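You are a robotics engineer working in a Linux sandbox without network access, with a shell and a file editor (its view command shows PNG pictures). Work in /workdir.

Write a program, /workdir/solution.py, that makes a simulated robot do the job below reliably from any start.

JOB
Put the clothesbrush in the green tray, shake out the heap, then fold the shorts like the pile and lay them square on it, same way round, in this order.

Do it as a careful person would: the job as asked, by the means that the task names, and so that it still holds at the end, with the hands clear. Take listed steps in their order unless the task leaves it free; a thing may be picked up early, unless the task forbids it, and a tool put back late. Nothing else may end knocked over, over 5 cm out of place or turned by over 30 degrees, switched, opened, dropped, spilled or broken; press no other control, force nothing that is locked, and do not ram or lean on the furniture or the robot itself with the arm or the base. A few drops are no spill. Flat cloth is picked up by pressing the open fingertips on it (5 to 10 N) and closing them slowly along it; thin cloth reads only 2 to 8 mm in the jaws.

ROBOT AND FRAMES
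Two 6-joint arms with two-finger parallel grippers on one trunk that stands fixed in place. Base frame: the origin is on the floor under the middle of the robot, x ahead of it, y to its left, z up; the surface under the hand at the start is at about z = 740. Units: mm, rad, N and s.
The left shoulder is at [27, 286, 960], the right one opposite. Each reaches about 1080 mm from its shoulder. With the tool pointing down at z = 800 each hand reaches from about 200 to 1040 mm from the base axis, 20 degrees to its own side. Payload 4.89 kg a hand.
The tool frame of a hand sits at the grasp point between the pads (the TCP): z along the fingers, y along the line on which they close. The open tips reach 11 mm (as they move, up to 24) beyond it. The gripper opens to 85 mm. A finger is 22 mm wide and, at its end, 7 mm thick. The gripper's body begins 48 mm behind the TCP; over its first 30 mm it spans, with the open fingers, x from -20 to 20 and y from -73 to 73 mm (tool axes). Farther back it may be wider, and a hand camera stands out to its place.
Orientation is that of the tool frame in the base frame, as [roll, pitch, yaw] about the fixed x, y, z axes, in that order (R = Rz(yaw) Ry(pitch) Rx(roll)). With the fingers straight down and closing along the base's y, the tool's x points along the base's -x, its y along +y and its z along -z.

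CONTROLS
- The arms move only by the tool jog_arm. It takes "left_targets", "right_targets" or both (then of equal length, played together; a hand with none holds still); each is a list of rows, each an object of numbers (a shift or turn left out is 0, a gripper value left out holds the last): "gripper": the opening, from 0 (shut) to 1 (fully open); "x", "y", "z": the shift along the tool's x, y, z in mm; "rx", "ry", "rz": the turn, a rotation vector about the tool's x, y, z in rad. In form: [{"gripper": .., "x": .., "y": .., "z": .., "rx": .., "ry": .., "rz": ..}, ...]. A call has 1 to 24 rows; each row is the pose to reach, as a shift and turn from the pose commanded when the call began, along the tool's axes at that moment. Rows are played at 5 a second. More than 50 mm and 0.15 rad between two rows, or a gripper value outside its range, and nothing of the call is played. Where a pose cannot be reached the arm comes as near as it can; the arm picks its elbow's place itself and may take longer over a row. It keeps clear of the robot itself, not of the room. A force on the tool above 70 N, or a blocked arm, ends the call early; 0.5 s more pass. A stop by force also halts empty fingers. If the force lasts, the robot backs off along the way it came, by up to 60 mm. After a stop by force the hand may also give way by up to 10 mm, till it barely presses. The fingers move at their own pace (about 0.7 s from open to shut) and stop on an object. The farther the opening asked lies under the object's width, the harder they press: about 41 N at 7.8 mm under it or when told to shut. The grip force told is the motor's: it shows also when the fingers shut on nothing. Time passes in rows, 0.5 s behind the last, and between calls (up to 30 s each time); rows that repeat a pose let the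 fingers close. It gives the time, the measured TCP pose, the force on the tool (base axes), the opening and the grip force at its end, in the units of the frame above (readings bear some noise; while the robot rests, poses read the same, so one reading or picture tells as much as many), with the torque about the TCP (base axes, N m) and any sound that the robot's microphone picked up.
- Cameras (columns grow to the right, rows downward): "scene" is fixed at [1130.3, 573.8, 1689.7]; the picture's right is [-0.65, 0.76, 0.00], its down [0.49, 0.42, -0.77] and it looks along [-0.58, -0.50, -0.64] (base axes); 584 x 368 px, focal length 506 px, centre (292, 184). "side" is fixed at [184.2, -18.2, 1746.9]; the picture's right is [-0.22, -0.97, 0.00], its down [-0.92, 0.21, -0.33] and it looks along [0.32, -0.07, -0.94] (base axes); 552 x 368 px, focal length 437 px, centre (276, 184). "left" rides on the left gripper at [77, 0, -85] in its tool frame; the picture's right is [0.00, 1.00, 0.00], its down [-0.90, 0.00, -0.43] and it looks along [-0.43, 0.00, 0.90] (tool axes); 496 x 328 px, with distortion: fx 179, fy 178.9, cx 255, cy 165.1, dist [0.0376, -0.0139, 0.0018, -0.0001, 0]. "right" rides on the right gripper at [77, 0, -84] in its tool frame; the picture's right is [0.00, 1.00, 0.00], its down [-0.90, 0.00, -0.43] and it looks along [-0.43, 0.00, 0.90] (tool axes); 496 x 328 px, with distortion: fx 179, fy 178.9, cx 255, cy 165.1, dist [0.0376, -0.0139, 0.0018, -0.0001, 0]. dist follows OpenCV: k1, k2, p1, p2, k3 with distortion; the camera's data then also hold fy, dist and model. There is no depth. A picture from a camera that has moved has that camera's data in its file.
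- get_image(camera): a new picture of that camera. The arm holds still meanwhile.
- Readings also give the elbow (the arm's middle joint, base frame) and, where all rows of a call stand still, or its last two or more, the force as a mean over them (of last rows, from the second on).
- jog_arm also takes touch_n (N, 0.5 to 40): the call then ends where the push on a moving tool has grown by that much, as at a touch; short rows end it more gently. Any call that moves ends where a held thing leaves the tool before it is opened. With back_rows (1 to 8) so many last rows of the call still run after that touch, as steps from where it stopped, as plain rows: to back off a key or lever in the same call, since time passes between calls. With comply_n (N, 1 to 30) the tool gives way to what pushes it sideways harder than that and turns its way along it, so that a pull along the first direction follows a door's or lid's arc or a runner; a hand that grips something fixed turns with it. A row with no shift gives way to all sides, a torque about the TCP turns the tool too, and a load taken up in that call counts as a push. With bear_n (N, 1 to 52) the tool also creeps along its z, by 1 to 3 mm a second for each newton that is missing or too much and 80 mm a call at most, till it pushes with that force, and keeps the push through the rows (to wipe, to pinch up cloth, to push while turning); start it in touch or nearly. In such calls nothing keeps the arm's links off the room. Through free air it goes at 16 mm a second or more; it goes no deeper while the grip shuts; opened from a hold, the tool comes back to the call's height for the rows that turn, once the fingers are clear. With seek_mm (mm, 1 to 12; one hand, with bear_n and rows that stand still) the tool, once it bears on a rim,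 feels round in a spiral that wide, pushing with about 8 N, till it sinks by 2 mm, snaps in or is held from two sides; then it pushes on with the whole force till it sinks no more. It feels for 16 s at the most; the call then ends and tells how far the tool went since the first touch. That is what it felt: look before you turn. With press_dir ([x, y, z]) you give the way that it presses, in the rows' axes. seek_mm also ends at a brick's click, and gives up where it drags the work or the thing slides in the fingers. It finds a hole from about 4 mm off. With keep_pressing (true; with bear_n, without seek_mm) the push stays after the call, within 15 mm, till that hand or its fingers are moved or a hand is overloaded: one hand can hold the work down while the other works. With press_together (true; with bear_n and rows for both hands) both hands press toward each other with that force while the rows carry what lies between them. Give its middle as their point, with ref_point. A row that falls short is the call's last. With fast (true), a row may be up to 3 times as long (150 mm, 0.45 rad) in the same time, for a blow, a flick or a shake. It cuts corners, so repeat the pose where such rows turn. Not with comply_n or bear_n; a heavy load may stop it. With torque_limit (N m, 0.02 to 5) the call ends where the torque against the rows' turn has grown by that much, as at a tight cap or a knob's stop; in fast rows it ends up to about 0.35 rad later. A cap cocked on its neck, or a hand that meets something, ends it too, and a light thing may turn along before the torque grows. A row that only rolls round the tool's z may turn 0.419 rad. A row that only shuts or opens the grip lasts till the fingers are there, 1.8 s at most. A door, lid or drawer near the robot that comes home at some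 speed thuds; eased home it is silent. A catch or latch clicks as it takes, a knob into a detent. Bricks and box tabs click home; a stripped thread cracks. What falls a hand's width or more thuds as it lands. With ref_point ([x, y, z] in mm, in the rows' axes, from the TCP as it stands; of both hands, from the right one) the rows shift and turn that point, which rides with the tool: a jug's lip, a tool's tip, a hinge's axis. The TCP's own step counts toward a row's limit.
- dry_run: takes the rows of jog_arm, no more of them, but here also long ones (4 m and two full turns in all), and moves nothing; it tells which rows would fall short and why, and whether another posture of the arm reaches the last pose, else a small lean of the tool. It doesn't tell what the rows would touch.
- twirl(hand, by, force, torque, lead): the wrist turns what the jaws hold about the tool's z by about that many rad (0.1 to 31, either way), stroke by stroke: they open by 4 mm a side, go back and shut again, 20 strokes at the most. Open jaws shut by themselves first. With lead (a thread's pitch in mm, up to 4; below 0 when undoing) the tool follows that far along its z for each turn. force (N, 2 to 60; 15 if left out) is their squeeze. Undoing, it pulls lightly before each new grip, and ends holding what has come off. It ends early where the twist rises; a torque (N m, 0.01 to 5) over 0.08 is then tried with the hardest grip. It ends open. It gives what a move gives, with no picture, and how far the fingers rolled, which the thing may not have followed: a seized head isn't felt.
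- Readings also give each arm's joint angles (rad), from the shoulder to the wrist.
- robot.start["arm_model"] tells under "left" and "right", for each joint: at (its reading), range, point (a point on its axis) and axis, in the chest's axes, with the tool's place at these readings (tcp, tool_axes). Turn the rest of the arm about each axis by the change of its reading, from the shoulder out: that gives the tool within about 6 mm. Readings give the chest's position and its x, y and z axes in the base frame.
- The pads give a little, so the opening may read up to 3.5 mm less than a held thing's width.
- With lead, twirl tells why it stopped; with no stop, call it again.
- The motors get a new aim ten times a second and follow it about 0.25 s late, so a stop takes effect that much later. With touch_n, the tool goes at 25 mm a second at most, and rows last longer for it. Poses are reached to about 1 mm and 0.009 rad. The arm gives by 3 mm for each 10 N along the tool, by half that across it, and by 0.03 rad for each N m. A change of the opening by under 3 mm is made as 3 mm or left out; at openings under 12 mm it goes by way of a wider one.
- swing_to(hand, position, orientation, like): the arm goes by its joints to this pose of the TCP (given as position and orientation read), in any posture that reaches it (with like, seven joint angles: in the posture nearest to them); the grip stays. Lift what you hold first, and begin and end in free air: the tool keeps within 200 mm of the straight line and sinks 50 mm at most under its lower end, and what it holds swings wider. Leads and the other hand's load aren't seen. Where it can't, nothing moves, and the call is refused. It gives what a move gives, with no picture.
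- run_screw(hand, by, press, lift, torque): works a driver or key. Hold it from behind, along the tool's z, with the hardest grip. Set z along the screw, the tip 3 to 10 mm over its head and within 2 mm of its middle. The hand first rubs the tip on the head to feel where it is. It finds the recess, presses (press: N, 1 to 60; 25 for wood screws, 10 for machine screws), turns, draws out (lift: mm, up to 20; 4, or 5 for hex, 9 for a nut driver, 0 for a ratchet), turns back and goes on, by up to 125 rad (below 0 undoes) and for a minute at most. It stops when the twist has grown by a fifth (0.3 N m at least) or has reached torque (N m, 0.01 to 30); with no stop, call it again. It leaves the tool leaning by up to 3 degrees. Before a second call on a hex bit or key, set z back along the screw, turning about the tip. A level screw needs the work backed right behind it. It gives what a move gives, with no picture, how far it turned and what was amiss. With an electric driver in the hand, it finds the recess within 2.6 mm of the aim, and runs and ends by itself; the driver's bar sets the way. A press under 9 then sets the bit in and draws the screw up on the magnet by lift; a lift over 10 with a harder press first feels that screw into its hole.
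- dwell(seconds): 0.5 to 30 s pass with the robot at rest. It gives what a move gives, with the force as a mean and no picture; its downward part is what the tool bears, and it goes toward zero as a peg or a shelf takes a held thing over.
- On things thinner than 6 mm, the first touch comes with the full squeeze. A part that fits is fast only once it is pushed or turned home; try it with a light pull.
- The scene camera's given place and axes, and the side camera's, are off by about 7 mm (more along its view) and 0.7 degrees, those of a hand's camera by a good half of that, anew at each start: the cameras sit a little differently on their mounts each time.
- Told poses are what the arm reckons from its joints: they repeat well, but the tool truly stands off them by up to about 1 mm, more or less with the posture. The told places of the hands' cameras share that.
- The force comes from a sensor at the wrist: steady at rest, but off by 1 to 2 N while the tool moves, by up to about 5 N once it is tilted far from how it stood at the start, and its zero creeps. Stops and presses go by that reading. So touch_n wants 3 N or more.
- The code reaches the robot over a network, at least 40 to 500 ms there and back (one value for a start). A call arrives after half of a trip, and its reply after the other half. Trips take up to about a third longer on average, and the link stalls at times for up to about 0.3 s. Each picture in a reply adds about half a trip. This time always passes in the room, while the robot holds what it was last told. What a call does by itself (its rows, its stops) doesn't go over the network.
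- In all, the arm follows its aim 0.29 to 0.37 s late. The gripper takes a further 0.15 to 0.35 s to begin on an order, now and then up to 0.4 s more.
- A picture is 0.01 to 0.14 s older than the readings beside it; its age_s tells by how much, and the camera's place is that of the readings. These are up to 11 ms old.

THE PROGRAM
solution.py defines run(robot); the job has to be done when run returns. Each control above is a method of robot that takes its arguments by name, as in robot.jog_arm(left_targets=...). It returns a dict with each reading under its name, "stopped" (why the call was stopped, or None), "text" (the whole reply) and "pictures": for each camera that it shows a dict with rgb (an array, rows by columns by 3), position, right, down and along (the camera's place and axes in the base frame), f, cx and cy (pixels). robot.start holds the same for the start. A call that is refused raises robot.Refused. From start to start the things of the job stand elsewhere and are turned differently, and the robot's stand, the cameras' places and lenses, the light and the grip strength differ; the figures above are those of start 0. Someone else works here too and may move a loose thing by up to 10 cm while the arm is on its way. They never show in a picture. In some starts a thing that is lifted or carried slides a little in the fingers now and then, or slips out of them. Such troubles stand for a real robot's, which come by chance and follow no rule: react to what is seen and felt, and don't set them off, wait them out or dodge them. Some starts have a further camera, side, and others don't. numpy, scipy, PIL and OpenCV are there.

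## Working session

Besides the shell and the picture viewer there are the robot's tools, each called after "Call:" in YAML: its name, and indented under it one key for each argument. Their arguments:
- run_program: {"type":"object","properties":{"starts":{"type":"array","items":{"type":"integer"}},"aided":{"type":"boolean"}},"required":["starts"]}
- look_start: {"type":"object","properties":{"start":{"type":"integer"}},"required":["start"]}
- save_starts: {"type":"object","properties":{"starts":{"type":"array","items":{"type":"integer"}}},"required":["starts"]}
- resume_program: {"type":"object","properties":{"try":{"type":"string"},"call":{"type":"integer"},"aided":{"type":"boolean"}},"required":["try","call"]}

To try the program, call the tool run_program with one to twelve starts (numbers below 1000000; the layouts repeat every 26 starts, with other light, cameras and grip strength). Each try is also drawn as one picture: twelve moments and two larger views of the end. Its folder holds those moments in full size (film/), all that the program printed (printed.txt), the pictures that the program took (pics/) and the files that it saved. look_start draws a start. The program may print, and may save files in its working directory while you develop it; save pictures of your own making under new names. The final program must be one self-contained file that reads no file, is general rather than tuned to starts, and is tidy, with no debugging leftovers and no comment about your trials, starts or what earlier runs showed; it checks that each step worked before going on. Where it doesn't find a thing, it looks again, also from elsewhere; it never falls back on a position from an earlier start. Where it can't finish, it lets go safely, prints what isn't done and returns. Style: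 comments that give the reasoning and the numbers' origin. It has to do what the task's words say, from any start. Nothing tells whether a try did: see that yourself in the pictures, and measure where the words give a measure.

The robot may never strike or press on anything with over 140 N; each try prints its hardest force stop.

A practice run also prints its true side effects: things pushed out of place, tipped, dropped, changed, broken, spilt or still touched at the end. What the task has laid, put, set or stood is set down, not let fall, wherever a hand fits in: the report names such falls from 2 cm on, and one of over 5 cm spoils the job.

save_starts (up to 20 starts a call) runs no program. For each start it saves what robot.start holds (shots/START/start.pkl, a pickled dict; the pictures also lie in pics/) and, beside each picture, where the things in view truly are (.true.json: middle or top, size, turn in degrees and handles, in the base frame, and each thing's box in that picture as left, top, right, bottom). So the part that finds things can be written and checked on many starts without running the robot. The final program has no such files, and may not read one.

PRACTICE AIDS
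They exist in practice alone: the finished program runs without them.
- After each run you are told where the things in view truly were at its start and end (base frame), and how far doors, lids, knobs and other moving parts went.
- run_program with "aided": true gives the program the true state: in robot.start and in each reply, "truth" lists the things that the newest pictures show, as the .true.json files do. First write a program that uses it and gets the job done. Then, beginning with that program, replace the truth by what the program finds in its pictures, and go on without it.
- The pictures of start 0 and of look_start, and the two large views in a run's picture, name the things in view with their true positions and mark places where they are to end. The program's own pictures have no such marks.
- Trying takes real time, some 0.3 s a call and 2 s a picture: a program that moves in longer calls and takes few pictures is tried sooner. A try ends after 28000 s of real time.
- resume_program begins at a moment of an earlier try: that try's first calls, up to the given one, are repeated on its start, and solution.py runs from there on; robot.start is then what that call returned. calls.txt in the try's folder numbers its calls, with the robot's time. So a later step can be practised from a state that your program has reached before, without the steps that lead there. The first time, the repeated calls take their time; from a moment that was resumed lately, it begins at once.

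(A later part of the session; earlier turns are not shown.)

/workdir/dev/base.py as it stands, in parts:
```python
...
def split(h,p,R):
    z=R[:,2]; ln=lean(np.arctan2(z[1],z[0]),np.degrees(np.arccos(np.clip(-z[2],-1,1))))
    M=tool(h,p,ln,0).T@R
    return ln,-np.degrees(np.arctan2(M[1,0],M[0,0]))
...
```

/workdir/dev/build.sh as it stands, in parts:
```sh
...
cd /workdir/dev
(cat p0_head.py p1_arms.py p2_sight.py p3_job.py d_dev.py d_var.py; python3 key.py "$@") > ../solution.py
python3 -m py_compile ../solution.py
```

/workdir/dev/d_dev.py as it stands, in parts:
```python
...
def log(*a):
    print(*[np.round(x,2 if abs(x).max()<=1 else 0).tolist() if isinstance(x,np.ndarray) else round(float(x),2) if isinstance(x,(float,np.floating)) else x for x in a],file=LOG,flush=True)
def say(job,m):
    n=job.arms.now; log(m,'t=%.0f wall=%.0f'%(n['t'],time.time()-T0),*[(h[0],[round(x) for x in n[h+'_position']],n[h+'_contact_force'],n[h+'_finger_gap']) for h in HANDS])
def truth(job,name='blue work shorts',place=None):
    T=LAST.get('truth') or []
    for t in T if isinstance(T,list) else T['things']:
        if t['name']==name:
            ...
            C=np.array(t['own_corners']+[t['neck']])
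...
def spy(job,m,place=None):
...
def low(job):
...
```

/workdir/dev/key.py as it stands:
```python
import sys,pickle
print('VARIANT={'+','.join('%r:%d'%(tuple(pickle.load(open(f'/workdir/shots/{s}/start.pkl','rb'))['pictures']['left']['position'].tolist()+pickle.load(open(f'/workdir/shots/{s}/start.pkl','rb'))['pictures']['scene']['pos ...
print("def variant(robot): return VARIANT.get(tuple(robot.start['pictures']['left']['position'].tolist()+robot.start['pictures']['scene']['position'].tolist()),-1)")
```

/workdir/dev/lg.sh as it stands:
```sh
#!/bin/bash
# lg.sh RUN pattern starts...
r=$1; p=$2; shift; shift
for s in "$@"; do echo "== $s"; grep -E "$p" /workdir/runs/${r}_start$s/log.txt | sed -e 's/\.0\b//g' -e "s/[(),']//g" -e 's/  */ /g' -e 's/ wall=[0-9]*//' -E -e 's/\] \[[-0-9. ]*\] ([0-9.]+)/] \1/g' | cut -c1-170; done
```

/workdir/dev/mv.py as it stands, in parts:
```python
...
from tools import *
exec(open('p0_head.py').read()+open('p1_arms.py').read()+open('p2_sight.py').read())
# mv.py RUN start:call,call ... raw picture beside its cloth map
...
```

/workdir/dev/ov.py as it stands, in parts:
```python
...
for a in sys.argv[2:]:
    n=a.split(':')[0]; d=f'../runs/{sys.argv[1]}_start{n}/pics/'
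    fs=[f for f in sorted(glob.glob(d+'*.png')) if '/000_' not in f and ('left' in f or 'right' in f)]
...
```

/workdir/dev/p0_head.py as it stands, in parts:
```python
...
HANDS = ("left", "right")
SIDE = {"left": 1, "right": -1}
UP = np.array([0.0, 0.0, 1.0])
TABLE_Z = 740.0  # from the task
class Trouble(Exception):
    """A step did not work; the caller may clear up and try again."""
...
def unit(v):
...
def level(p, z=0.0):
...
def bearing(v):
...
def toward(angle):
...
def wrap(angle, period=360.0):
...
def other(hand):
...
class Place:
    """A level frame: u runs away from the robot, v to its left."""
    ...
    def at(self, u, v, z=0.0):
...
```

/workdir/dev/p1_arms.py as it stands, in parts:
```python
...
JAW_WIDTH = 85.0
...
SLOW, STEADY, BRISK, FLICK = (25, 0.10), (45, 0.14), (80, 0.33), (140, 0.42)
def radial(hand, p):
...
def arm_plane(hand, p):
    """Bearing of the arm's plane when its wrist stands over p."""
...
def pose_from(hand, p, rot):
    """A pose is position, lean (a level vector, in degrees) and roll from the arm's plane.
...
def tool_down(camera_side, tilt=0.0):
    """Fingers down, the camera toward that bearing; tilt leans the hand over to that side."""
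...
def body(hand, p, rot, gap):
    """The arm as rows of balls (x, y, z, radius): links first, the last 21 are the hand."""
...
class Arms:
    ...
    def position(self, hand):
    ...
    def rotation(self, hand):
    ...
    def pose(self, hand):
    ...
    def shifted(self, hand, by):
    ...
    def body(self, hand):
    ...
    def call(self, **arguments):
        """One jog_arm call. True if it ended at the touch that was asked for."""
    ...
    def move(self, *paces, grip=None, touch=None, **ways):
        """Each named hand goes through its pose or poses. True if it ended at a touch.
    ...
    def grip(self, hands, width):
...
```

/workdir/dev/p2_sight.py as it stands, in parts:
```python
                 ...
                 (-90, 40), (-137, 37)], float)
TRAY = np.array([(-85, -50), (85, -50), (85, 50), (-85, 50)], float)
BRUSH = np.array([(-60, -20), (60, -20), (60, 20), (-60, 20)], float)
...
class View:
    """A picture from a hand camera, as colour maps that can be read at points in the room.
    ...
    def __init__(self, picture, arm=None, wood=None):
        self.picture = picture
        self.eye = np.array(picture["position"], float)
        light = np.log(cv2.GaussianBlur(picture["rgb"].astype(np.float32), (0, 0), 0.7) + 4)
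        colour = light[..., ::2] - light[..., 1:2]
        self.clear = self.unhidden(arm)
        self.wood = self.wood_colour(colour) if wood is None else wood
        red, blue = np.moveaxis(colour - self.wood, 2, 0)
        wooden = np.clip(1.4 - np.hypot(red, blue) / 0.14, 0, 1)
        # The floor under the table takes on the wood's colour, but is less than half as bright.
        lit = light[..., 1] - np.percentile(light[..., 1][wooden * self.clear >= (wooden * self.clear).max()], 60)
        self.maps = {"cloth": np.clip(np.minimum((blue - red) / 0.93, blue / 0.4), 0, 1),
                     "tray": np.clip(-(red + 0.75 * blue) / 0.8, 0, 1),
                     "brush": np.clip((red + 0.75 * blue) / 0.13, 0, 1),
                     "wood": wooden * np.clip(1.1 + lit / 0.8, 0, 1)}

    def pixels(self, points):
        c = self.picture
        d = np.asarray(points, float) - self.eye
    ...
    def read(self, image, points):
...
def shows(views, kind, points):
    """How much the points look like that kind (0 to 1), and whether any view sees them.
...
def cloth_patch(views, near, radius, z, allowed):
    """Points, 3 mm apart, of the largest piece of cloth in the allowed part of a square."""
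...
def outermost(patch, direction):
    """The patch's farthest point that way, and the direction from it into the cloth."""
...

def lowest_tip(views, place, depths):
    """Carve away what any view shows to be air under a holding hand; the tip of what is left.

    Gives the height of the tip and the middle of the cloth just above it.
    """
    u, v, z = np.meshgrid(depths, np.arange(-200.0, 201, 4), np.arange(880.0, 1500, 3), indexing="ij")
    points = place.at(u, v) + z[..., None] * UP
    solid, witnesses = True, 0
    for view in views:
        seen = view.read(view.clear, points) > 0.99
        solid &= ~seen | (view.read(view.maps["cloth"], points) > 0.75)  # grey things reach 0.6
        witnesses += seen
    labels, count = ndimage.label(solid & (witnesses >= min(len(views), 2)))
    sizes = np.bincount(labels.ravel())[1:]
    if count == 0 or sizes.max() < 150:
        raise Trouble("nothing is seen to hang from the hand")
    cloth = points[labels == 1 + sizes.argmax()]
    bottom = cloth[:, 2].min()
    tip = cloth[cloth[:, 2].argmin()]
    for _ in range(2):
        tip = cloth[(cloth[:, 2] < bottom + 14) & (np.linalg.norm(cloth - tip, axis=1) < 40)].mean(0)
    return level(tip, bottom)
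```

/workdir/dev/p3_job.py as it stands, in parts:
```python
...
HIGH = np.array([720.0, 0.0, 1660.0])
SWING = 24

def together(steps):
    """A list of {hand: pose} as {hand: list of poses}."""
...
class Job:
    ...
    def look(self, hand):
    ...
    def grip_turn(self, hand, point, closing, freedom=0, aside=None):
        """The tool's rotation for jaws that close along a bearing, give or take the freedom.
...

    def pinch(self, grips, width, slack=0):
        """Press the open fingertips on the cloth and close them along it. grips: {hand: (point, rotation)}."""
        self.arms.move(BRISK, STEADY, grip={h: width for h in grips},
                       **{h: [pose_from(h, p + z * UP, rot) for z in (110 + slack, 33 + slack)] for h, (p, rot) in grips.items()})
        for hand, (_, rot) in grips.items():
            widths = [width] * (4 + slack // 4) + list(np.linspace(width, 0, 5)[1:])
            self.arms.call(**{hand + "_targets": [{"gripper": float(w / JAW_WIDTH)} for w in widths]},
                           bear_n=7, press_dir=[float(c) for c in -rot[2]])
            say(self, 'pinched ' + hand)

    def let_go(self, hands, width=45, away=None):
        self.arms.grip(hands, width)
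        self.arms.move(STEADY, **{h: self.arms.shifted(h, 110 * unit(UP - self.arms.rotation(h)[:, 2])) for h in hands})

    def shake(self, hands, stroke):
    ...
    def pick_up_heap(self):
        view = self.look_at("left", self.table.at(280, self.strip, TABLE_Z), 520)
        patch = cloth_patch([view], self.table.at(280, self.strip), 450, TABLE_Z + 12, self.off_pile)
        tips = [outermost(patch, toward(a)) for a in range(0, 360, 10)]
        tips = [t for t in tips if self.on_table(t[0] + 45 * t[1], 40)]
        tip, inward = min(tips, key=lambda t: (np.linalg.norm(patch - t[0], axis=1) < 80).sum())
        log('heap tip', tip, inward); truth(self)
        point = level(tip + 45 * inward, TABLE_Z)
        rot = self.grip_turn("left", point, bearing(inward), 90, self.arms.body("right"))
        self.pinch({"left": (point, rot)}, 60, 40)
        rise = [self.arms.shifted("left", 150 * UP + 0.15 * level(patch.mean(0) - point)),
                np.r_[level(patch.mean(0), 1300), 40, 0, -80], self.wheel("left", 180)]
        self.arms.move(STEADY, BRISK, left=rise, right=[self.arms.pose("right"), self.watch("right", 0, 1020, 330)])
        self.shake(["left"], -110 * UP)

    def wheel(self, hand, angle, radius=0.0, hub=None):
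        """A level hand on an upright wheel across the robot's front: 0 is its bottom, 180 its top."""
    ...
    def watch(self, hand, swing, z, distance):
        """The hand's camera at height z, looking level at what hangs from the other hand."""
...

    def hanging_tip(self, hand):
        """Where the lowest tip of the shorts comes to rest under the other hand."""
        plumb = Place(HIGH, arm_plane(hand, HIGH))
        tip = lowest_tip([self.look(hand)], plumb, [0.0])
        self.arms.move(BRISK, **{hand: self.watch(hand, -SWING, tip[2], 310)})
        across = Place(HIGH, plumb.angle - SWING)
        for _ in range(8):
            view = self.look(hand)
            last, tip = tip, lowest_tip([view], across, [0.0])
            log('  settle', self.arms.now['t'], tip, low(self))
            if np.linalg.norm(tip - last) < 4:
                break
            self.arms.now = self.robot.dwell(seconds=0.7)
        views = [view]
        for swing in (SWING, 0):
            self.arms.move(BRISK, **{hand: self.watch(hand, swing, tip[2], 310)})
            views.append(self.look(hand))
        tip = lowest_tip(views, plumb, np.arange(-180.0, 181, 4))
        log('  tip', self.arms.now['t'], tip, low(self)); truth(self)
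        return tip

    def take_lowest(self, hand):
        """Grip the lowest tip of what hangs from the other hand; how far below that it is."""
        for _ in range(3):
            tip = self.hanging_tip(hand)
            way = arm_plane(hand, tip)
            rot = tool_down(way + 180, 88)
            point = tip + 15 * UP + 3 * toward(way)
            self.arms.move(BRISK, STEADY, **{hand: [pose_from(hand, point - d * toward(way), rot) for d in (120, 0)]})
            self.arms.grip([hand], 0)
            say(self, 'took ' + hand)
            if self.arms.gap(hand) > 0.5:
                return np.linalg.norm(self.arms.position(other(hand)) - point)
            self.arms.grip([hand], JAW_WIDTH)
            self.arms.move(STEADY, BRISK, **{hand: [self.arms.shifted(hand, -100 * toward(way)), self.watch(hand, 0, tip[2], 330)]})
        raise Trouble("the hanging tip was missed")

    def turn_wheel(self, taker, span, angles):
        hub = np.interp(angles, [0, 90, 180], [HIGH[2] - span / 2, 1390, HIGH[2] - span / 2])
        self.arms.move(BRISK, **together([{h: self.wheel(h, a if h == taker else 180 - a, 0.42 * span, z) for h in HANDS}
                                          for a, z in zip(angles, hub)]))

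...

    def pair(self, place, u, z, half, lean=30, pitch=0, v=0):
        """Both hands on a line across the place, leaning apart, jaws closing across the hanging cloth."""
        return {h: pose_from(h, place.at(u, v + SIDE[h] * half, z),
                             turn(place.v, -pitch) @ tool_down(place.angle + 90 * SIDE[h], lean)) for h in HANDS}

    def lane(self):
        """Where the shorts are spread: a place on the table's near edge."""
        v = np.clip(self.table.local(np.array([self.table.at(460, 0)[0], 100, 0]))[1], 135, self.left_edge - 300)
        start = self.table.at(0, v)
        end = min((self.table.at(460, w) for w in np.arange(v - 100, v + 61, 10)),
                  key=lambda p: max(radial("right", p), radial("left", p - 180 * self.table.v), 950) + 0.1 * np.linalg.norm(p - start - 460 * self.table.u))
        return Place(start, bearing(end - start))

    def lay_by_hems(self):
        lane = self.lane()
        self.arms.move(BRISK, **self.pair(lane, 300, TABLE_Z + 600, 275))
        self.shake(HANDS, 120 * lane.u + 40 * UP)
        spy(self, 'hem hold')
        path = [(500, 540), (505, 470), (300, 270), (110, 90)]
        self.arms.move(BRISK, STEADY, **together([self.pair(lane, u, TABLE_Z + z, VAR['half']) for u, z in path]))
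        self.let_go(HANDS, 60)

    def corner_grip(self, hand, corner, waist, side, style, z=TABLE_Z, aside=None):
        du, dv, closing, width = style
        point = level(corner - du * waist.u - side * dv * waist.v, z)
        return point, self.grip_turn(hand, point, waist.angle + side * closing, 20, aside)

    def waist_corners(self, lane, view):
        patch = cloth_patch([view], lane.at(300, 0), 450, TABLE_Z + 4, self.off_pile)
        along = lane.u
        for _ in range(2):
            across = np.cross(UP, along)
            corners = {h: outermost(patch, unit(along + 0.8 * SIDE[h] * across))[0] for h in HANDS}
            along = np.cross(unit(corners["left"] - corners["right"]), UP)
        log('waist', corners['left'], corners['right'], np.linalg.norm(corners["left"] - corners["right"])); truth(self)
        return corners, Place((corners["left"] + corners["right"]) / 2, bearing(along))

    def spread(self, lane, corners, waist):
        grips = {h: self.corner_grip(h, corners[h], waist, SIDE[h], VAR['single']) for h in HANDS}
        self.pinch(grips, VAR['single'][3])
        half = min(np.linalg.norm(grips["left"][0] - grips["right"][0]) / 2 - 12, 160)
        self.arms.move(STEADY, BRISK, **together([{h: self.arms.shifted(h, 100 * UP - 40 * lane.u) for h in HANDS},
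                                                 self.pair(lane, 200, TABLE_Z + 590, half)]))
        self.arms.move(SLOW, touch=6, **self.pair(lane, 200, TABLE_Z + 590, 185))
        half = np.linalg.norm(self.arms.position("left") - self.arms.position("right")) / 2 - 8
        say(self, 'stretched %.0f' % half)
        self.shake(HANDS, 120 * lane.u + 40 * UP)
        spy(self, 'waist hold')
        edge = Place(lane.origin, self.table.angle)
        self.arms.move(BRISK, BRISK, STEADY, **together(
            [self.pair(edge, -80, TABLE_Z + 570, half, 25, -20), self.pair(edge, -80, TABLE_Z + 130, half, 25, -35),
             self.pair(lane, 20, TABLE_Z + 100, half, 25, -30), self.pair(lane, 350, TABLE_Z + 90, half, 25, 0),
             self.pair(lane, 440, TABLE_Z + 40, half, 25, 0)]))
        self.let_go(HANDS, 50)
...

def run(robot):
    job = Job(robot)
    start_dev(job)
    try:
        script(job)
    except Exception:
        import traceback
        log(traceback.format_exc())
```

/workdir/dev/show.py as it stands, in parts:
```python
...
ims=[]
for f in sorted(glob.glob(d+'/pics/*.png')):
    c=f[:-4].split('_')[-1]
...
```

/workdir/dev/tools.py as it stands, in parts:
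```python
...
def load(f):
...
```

View /workdir/v/a.png

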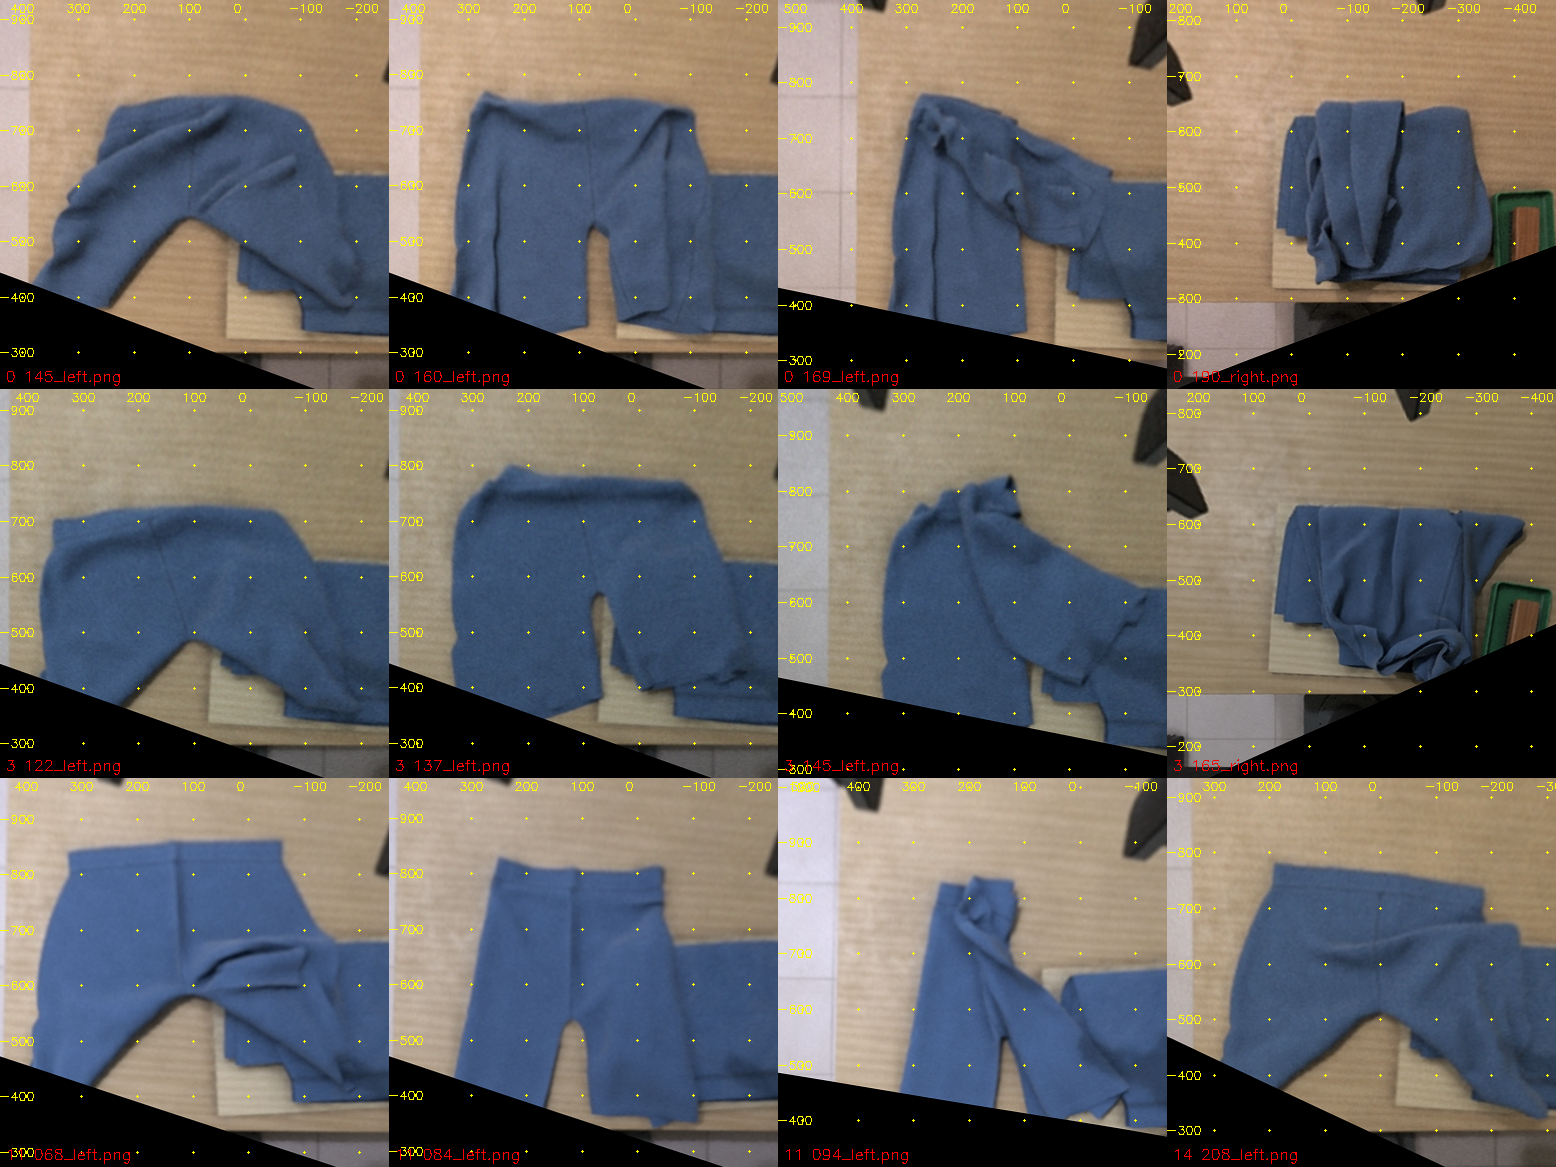

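```bash
cd /workdir; python3 - <<'E'
import re,numpy as np
for s in (0,2,3,11,14,17,22):
    out=[];cur=[]
    for l in open(f'runs/012_start{s}/log.txt'):
        m=re.search(r'(settle|  tip) ([\d.]+) \[(.*?)\] true (\d) \[(.*?)\]',l)
        if m:
            cur.append([float(x) for x in m[5].split(',')])
            if 'tip' in m[1]: c=np.array(cur); out.append('%s:n%d sd(%d,%d) off%d z%d'%(m[4],len(c),*c.std(0)[:2],np.linalg.norm(c[-1,:2]-[720,0]),c[-1,2])); cur=[]
        if l.startswith('span'): out[-1]+=' span%d'%float(l.split()[1])
    print(s,' | '.join(out))
E
dev/lg.sh 012 'pinched|^waist|stretched|variant' 2 14 | cut -c1-130; dev/lg.sh 012 'TRUE|took' 17 | tail -8
```

```text
0 1:n9 sd(0,1) off88 z1105 span431 | 0:n8 sd(6,20) off85 z1096 span483 | 1:n5 sd(3,2) off44 z1021 span594 | 0:n9 sd(4,10) off91 z995 span641
2 1:n4 sd(0,5) off107 z1096 | 1:n3 sd(0,0) off106 z1096 | 1:n3 sd(0,1) off105 z1096 span535 | 0:n8 sd(9,28) off32 z997 span642
3 1:n3 sd(0,0) off78 z1111 span488 | 0:n6 sd(17,28) off81 z1031 span562 | 1:n4 sd(1,7) off42 z1016 span624 | 0:n9 sd(8,26) off95 z979 span643
11 0:n6 sd(6,10) off55 z976 span650 | 1:n3 sd(3,29) off76 z949 span685
14 0:n4 sd(6,3) off90 z1089 span474 | 1:n6 sd(18,22) off46 z1042 span597 | 0:n9 sd(2,16) off85 z966 span639 | 1:n9 sd(5,17) off70 z1006 | 1:n9 sd(2,6) off67 z1006 | 1:n8 sd(1,6) off63 z1002 span633 | 0:n4 sd(4,4) off67 z969 span648
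17 1:n4 sd(6,0) off110 z1104 span444 | 0:n3 sd(4,2) off97 z1088 span490 | 1:n5 sd(0,2) off89 z1070 span559 | 0:n6 sd(5,6) off50 z993 span615 | 1:n4 sd(4,6) off33 z1002 span637
22 1:n4 sd(3,0) off75 z1109 | 1:n3 sd(1,2) off79 z1108 span533 | 0:n8 sd(5,8) off29 z985 | 0:n3 sd(13,5) off34 z977 | 0:n3 sd(1,2) off24 z977 span643
== 2
variant 1 {single: 20 18 0 60 fold: 32 32 45 55 double: 42 20 0 60 edge: True arc: 130 half: 265}
pinched left t=34 l [608 66 776] 7.6 r [381 -471 1181] 85.3
waist [858 277 744] 348.53
pinched left t=157 l [843 256 767] 8.1 r [904 -50 772] 60.5
pinched right t=166 l [843 256 767] 8.1 r [904 -50 768] 7.3
stretched 156 t=172 l [630 227 1327] 7.3 r [667 -100 1328] 4.9
waist hold t=176 l [630 228 1328] 3.2 r [668 -100 1329] 4.9
waist [891 275 744] 353.86
pinched left t=201 l [885 -50 769] 5.9 r [380 -470 1180] 85.3
pinched right t=222 l [820 413 947] 85.3 r [866 136 773] 9.2
pinched left t=233 l [853 246 770] 2.7 r [865 136 777] 8.9
stretched 58 t=239 l [590 -171 1310] 2.7 r [580 -300 1310] 6.8
== 14
variant 8 {single: 36 18 0 50 fold: 18 38 90 50 double: 42 20 0 60 edge: True arc: 130 half: 265}
pinched left t=30 l [515 90 775] 4 r [380 -469 1180] 85.2
waist [777 188 744] 369.19
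pinched left t=243 l [740 174 767] 5.6 r [699 -155 774] 50.1
pinched right t=247 l [740 174 767] 5.6 r [700 -155 768] 8.5
stretched 172 t=254 l [496 218 1329] 4 r [500 -142 1329] 4.4
waist hold t=257 l [496 218 1329] 4 r [500 -142 1330] 4.4
waist [761 222 744] 360.11
pinched left t=276 l [745 -102 767] 7.5 r [380 -470 1180] 85.2
pinched right t=294 l [709 360 948] 85.2 r [751 83 773] 8.1
pinched left t=307 l [729 190 768] 4.8 r [750 82 778] 6.4
stretched 63 t=312 l [444 -181 1312] 2.9 r [434 -320 1311] 6
 TRUE [[807 -43 1088] [779 -62 1546] [843 -44 1469] [758 99 1169] [793 24 1316]] open 0.1 top 1689
took left t=86 l [694 -10 1170] 11.8 r [720 1 1660] 4.4
 TRUE [[761 57 1544] [761 -79 1070] [822 -28 1248] [835 -28 1619] [830 -7 1440]] open 0.08 top 1698
took right t=117 l [720 0 1660] 7.8 r [726 -66 1104] 3.3
 TRUE [[670 6 993] [770 -13 1670] [644 -3 1289] [814 29 1047] [769 -61 1180]] open 0.11 top 1684
took left t=152 l [696 17 1045] 3.3 r [720 0 1660] 3.3
 TRUE [[733 29 1691] [745 -23 1002] [763 -87 1040] [852 4 1246] [733 41 1161]] open 0.11 top 1702
took right t=180 l [720 0 1660] 3.3 r [731 -39 1024] 1.5
```

```bash
cd /workdir/dev; cat > t_tip.py <<'E'
import sys,os,glob,re
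from tools import *
exec(open('p0_head.py').read()+open('p1_arms.py').read()+open('p2_sight.py').read().replace('> 0.75)','> TH)'))
HIGH=np.array([720,0,1660.])
for n in sys.argv[2:]:
    d=f'../runs/{sys.argv[1]}_start{n}/'
    fs=[f for f in sorted(glob.glob(d+'pics/*.png')) if '/000_' not in f and ('left' in f or 'right' in f)]
    W={h:View(load([g for g in fs if h in g][0])).wood for h in HANDS}
    P=[(f,load(f)) for f in fs]; P=[x for x in P if abs(x[1]['along'][2])<.3]
    T=[np.array(eval(m)) for m in re.findall(r'  tip [\d.]+ \[.*?\] true \d (\[.*?\])',open(d+'log.txt').read())]
    az=[round(wrap(bearing(p['along'])-arm_plane('left' if 'left' in f else 'right',HIGH))/24) for f,p in P]
    ks=[k for k in range(1,len(P)-1) if az[k]==1]
    out=[]
    for k,t in zip(ks,T):
        h='left' if 'left' in P[k][0] else 'right'; V=[View(p,None,W[h]) for f,p in P[k-1:k+2]]; r=[]
        for TH in (.42,.5,.58):
            try: r.append(' '.join('%d'%x for x in lowest_tip(V,Place(HIGH,arm_plane(h,HIGH)),np.arange(-180.,181,4))-t))
            except Trouble: r.append('-')
        out.append(h[0]+' '+' / '.join(r))
    print(n,' | '.join(out))
E
time python3 t_tip.py 012 0 2 3 11 14 17 22
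```

```text
0 r -13 0 3 / -25 0 6 / -43 1 12 | l 13 -24 3 / 42 -42 3 / 68 -60 3 | r 0 7 0 / -5 6 3 / -7 6 6 | l -10 -11 8 / -5 -13 8 / 0 -16 8
2 r -28 9 6 / -25 10 6 / -35 9 9 | r -19 8 6 / -13 9 6 / -24 8 9 | r -13 7 6 / -10 8 6 / -21 7 9 | l 11 18 0 / -3 29 3 / 0 26 3
3 r -9 -13 0 / -13 -17 3 / -38 -55 30 | l -34 22 2 / -31 22 2 / -27 21 2 | r 1 13 -4 / 3 13 -4 / 1 13 -1 | l 9 0 0 / 6 2 3 / 2 7 6
11 r 9 2 15 / 9 2 15 / 9 3 18 | l -34 -11 9 / -34 -11 9 / -33 -12 12
14 r 22 14 -2 / 35 17 1 / -148 3 49 | l 10 -13 3 / 10 -13 6 / 10 -13 6 | r 8 3 1 / 9 3 1 / 10 4 4 | l -6 5 6 / -7 5 6 / -7 4 6 | l 1 2 3 / 1 2 6 / 0 2 6 | l 1 5 7 / 1 4 7 / 1 4 7 | r 19 -2 1 / 18 -2 1 / 19 -2 1
17 r 6 0 1 / 2 -1 4 / 27 8 7 | l 21 0 -4 / 15 3 -1 / 15 4 -1 | r 3 -1 2 / 0 -1 5 / -25 4 14 | l 6 -10 1 / 7 -11 1 / 6 -9 1 | r -16 -16 4 / -15 -16 4 / -15 -16 4
22 r 0 2 2 / -5 2 5 / -1 2 5 | r 15 20 0 / -3 11 3 / 4 15 3 | l -20 -4 3 / -11 -6 3 / -30 -3 6 | l -49 5 5 / -42 5 5 / -51 9 8 | l -36 0 5 / -33 0 5 / -38 0 8
real	1m18.895s
user	1m8.717s
sys	0m13.342s
```

```bash
cd /workdir
cd dev; cp p3_job.py old_p3_G.py
python3 - <<'E'
s=open('p2_sight.py').read()
s=s.replace('''def lowest_tip(views, place, depths):''','''def lowest_tip(views, place, depths, heights):''')
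s=s.replace("np.arange(880.0, 1500, 3), indexing","heights, indexing")
s=s.replace('''(view.read(view.maps["cloth"], points) > 0.75)  # grey things reach 0.6''','''(view.read(view.maps["hanging"], points) > 0.45)''')
s=s.replace('''                     "wood": wooden * np.clip(1.1 + lit / 0.8, 0, 1)}
''','''                     "wood": wooden * np.clip(1.1 + lit / 0.8, 0, 1)}
        # Seen from the side the cloth is in its own shade: less blue, but far darker than the walls.
        self.maps["hanging"] = self.maps["cloth"] * (light[..., 1] < np.percentile(light[..., 1], 80) - 0.45)
''')
s=s.replace("TRAY = np.array","HALF = np.array([(0, 0), (300, 0), (480, 35), (480, 310), (300, 295), (200, 265), (100, 225), (45, 195), (0, 195)], float)\nTRAY = np.array",1)
open('p2_sight.py','w').write(s)

s=open('p3_job.py').read()
a=s.index("    def pinch("); b=s.index("    def let_go")
s=s[:a]+'''    def pinch(self, grips, width, slack=0, shut=0):
        """Press the open fingertips on the cloth and close them along it. grips: {hand: (point, rotation)}."""
        self.arms.move(BRISK, STEADY, grip={h: width for h in grips},
                       **{h: [pose_from(h, p + z * UP, rot) for z in (110 + slack, 33 + slack)] for h, (p, rot) in grips.items()})
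        for hand, (_, rot) in grips.items():
            self.close_along(hand, width, shut, slack)

    def close_along(self, hand, width, shut, slack=0):
        widths = [width] * (4 + slack // 4) + list(np.linspace(width, shut, 5)[1:])
        self.arms.call(**{hand + "_targets": [{"gripper": float(w / JAW_WIDTH)} for w in widths]},
                       bear_n=7, press_dir=[float(c) for c in -self.arms.rotation(hand)[2]])
        say(self, 'pinched ' + hand)

'''+s[b:]
s=s.replace('self.watch("right", 0, 1020, 330)])','self.watch("right", 0, 1170, 330)])')
a=s.index("    def hanging_tip"); b=s.index("    def take_lowest")
s=s[:a]+'''    def hanging_tip(self, hand):
        """Where the lowest tip of the shorts comes to rest under the other hand."""
        plumb = Place(HIGH, arm_plane(hand, HIGH))
        heights = np.arange(880.0, 1500, 3)
        tip = lowest_tip([self.look(hand)], plumb, [0.0], heights)
        self.arms.move(BRISK, **{hand: self.watch(hand, -SWING, tip[2], 310)})
        across = Place(HIGH, plumb.angle - SWING)
        for _ in range(6):
            view = self.look(hand)
            last, tip = tip, lowest_tip([view], across, [0.0], heights)
            log('  settle', self.arms.now['t'], tip, low(self))
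            if np.linalg.norm(tip - last) < 7:
                break
        views = [view]
        for swing in (SWING, 0):
            self.arms.move(BRISK, **{hand: self.watch(hand, swing, tip[2], 310)})
            views.append(self.look(hand))
        tip = lowest_tip(views, plumb, np.arange(-180.0, 181, 4), heights[abs(heights - tip[2] - 40) < 100])
        log('  tip', self.arms.now['t'], tip, low(self)); truth(self)
        return tip

'''+s[b:]
s=s.replace("SWING = 24","SWING = 28")
a=s.index("    def turn_wheel"); b=s.index("    def pair(")
s=s[:a]+'''    def turn_wheel(self, taker, span, angles, last_hub):
        hub = np.interp(angles, [0, angles[-1]], [HIGH[2] - span / 2, last_hub])
        self.arms.move(BRISK, **together([{h: self.wheel(h, a if h == taker else 180 - a, 0.42 * span, z) for h in HANDS}
                                          for a, z in zip(angles, hub)]))

    def find_hem_corners(self):
        self.pick_up_heap()
        taker = "right"
        for count in range(5):
            span = self.take_lowest(taker)
            log('span', span)
            if span > 655 and count > 0:
                self.turn_wheel(taker, span, [20, 55, 90], 1380)
                return
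            self.turn_wheel(taker, span, [20, 55, 90, 115], 1240)
            holder, taker = taker, other(taker)
            self.arms.grip([taker], JAW_WIDTH)
            self.arms.move(BRISK, **{holder: [self.arms.pose(holder), self.wheel(holder, 180, hub=1330)],
                                     taker: [self.arms.shifted(taker, -90 * self.arms.rotation(taker)[:, 2]), self.watch(taker, 0, 1050, 380)]})
            self.arms.move(STEADY, **{holder: self.wheel(holder, 180)})
            if count > 0:
                self.shake([holder], -110 * UP)
        raise Trouble("the hem's corners were not found")

'''+s[b:]
a=s.index("    def lane(self)"); b=s.index("def run(robot)")
s=s[:a]+'''    def lay_by_hems(self):
        v = min(np.arange(0.0, self.left_edge - 280, 10),
                key=lambda v: max(radial("right", self.table.at(460, v - 180)), radial("left", self.table.at(460, v + 180)), 920) - 0.1 * v)
        lane = Place(self.table.at(0, v), self.table.angle)
        self.arms.move(BRISK, **self.pair(lane, 300, TABLE_Z + 600, 280))
        self.shake(HANDS, 120 * lane.u + 40 * UP)
        self.arms.move(STEADY, **together([self.pair(lane, 490, TABLE_Z + z, 285) for z in (520, 440)]))
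        self.arms.move(STEADY, **self.pair(lane, 490, TABLE_Z + 505, 285))
        spy(self, 'hem hold')
        path = [(450, 455), (270, 270), (80, 90)]
        self.arms.move(STEADY, **together([self.pair(lane, u, TABLE_Z + z, 285) for u, z in path]))
        self.let_go(HANDS, 60)
        return lane

    def waist_corners(self, lane, view):
        patch = cloth_patch([view], lane.at(300, 0), 450, TABLE_Z + 4, self.off_pile)
        along = lane.u
        for _ in range(2):
            across = np.cross(UP, along)
            corners = {h: outermost(patch, unit(along + 0.8 * SIDE[h] * across))[0] for h in HANDS}
            along = np.cross(unit(corners["left"] - corners["right"]), UP)
        log('waist', corners['left'], corners['right'], np.linalg.norm(corners["left"] - corners["right"])); truth(self)
        return corners, Place((corners["left"] + corners["right"]) / 2, bearing(along))

    def spread(self, corners, waist):
        start = self.table.at(0, VAR['v0'])
        end = next(p for p in self.table.at(470, np.arange(VAR['v0'], -200, -10.0)) if radial("right", p) < 975)
        lane = Place(start, bearing(end - start))
        du, dv, width = VAR['single']
        points = {h: level(corners[h] - du * waist.u - SIDE[h] * dv * waist.v, TABLE_Z) for h in HANDS}
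        self.pinch({h: (points[h], self.grip_turn(h, points[h], waist.angle, 40)) for h in HANDS}, width)
        half = min(np.linalg.norm(points["left"] - points["right"]) / 2 - 12, 160)
        edge = Place(start, self.table.angle)
        self.arms.move(STEADY, BRISK, **together([{h: self.arms.shifted(h, 100 * UP - 40 * lane.u) for h in HANDS},
                                                 self.pair(edge, 200, TABLE_Z + 590, half, v=-60)]))
        self.arms.move(SLOW, touch=5, **self.pair(edge, 200, TABLE_Z + 590, 190, v=-60))
        half = np.linalg.norm(self.arms.position("left") - self.arms.position("right")) / 2 - 8
        say(self, 'stretched %.0f' % half)
        self.shake(HANDS, 120 * edge.u + 40 * UP)
        spy(self, 'waist hold')
        far = np.linalg.norm(end - start)
        self.arms.move(BRISK, BRISK, STEADY, **together(
            [self.pair(edge, -80, TABLE_Z + 570, half, 25, -20), self.pair(edge, -80, TABLE_Z + 130, half, 25, -35),
             self.pair(lane, 20, TABLE_Z + 100, half, 25, -30), self.pair(lane, far - 110, TABLE_Z + 90, half, 25, 0),
             self.pair(lane, far - 25, TABLE_Z + 40, half, 25, 0)]))
        log('hands mid', (self.arms.position("left") + self.arms.position("right")) / 2)
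        self.let_go(HANDS, 50)
        return lane

    # ---- folding

    def leg_gap(self, view, waist, length):
        """The bare gap between the legs at that length from the waist: its middle and its width."""
        across = np.arange(-110.0, 111, 2)
        points = waist.at(-length + np.arange(-10.0, 11, 5)[:, None], across[None], TABLE_Z + 4)
        labels, count = ndimage.label(shows([view], "cloth", points)[0].mean(0) < 0.5)
        runs = [across[labels == k] for k in range(1, count + 1) if k not in labels[[0, -1]]]
        if not runs:
            raise Trouble("the legs do not lie side by side")
        run = min(runs, key=lambda r: abs(r.mean()))
        return waist.at(-length, run.mean(), TABLE_Z), np.ptp(run) + 2

    def fold_lengthwise(self, waist, view):
        between, gap = self.leg_gap(view, waist, VAR['length'])
        points = {"right": level(waist.at(-16, 0), TABLE_Z), "left": between}
        line = Place(points["right"], bearing(points["left"] - points["right"]))
        log('gap', between, gap, 'A', points["right"])
        rot = self.grip_turn("left", between, line.angle + 90, 0)
        if VAR['strokes'] > 1:
            self.pinch({"left": (between, rot)}, JAW_WIDTH, shut=max(JAW_WIDTH - gap - 14, 25))
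            self.arms.move(STEADY, left=self.arms.shifted("left", 22 * UP))
            self.arms.grip(["left"], 75)
            self.arms.move(STEADY, left=pose_from("left", between + 30 * UP, rot))
            self.close_along("left", 75, 0)
        else:
            self.pinch({"left": (between, rot)}, JAW_WIDTH)
        self.pinch({"right": (points["right"], self.grip_turn("right", points["right"], line.angle + 90, 20, self.arms.body("left")))}, 52)
        span = np.linalg.norm(points["left"] - points["right"]) - 6
        sides = {h: wrap(bearing(self.arms.rotation(h)[:, 0]) - line.angle) for h in HANDS}

        def hold(right, left, tilts=(0, 0)):
            angle = bearing(left - right)
            return {h: pose_from(h, p, tool_down(angle + 180 * (h == "right"), 10)) for h, p in (("right", right), ("left", left))}

        def about(middle, angle, z, rise=0):
            way = toward(angle) * np.sqrt(span**2 - rise**2) / 2 + rise / 2 * UP
            return hold(level(middle, z) - way, level(middle, z) + way)

        here = (points["left"] + points["right"]) / 2
        front = self.table.at(220, 150)
        angles = self.table.angle + np.linspace(wrap(line.angle - self.table.angle - 90) + 90, 15, 5)
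        log('sides', sides)
        self.arms.move(STEADY, **{h: self.arms.shifted(h, 390 * UP) for h in HANDS})
        spy(self, 'centre hold')
        return span, about, here, angles

'''+s[b:]
open('p3_job.py','w').write(s)
E
```

```text
(no output)
```

```bash
cd /workdir; ls; ls runs | tail -5; ls dev; wc -l dev/*.py; cat dev/build.sh
```

```text
__pycache__
dev
pics
runs
shots
solution.py
start0
v
012_start3
012_start5
012_start7
012_start8
012_start9
base.py
build.sh
d_dev.py
d_var.py
e1.py
e2.py
e3.py
e4.py
e5.py
e6.py
e7.py
fake.py
fake_eyes.py
hv.py
key.py
kin.py
lg.sh
mv.py
old_p3_G.py
old_p3_trail.py
ov.py
p0_head.py
p1_arms.py
p2_sight.py
p3_job.py
pv.py
sheet.py
sheet2.py
show.py
stats.py
t_survey.py
t_tip.py
tools.py
vis.py
    80 dev/base.py
    40 dev/d_dev.py
    15 dev/d_var.py
    17 dev/e1.py
    62 dev/e2.py
    14 dev/e3.py
    28 dev/e4.py
    18 dev/e5.py
    50 dev/e6.py
   100 dev/e7.py
    43 dev/fake.py
    26 dev/fake_eyes.py
    12 dev/hv.py
     3 dev/key.py
    28 dev/kin.py
    17 dev/mv.py
   321 dev/old_p3_G.py
   290 dev/old_p3_trail.py
    14 dev/ov.py
    67 dev/p0_head.py
   184 dev/p1_arms.py
   211 dev/p2_sight.py
   326 dev/p3_job.py
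    22 dev/pv.py
    20 dev/sheet.py
    24 dev/sheet2.py
    13 dev/show.py
    35 dev/stats.py
    24 dev/t_survey.py
    20 dev/t_tip.py
    23 dev/tools.py
     9 dev/vis.py
  2156 total
#!/bin/bash
# usage: build.sh starts...   (dev build)
cd /workdir/dev
(cat p0_head.py p1_arms.py p2_sight.py p3_job.py d_dev.py d_var.py; python3 key.py "$@") > ../solution.py
python3 -m py_compile ../solution.py
```

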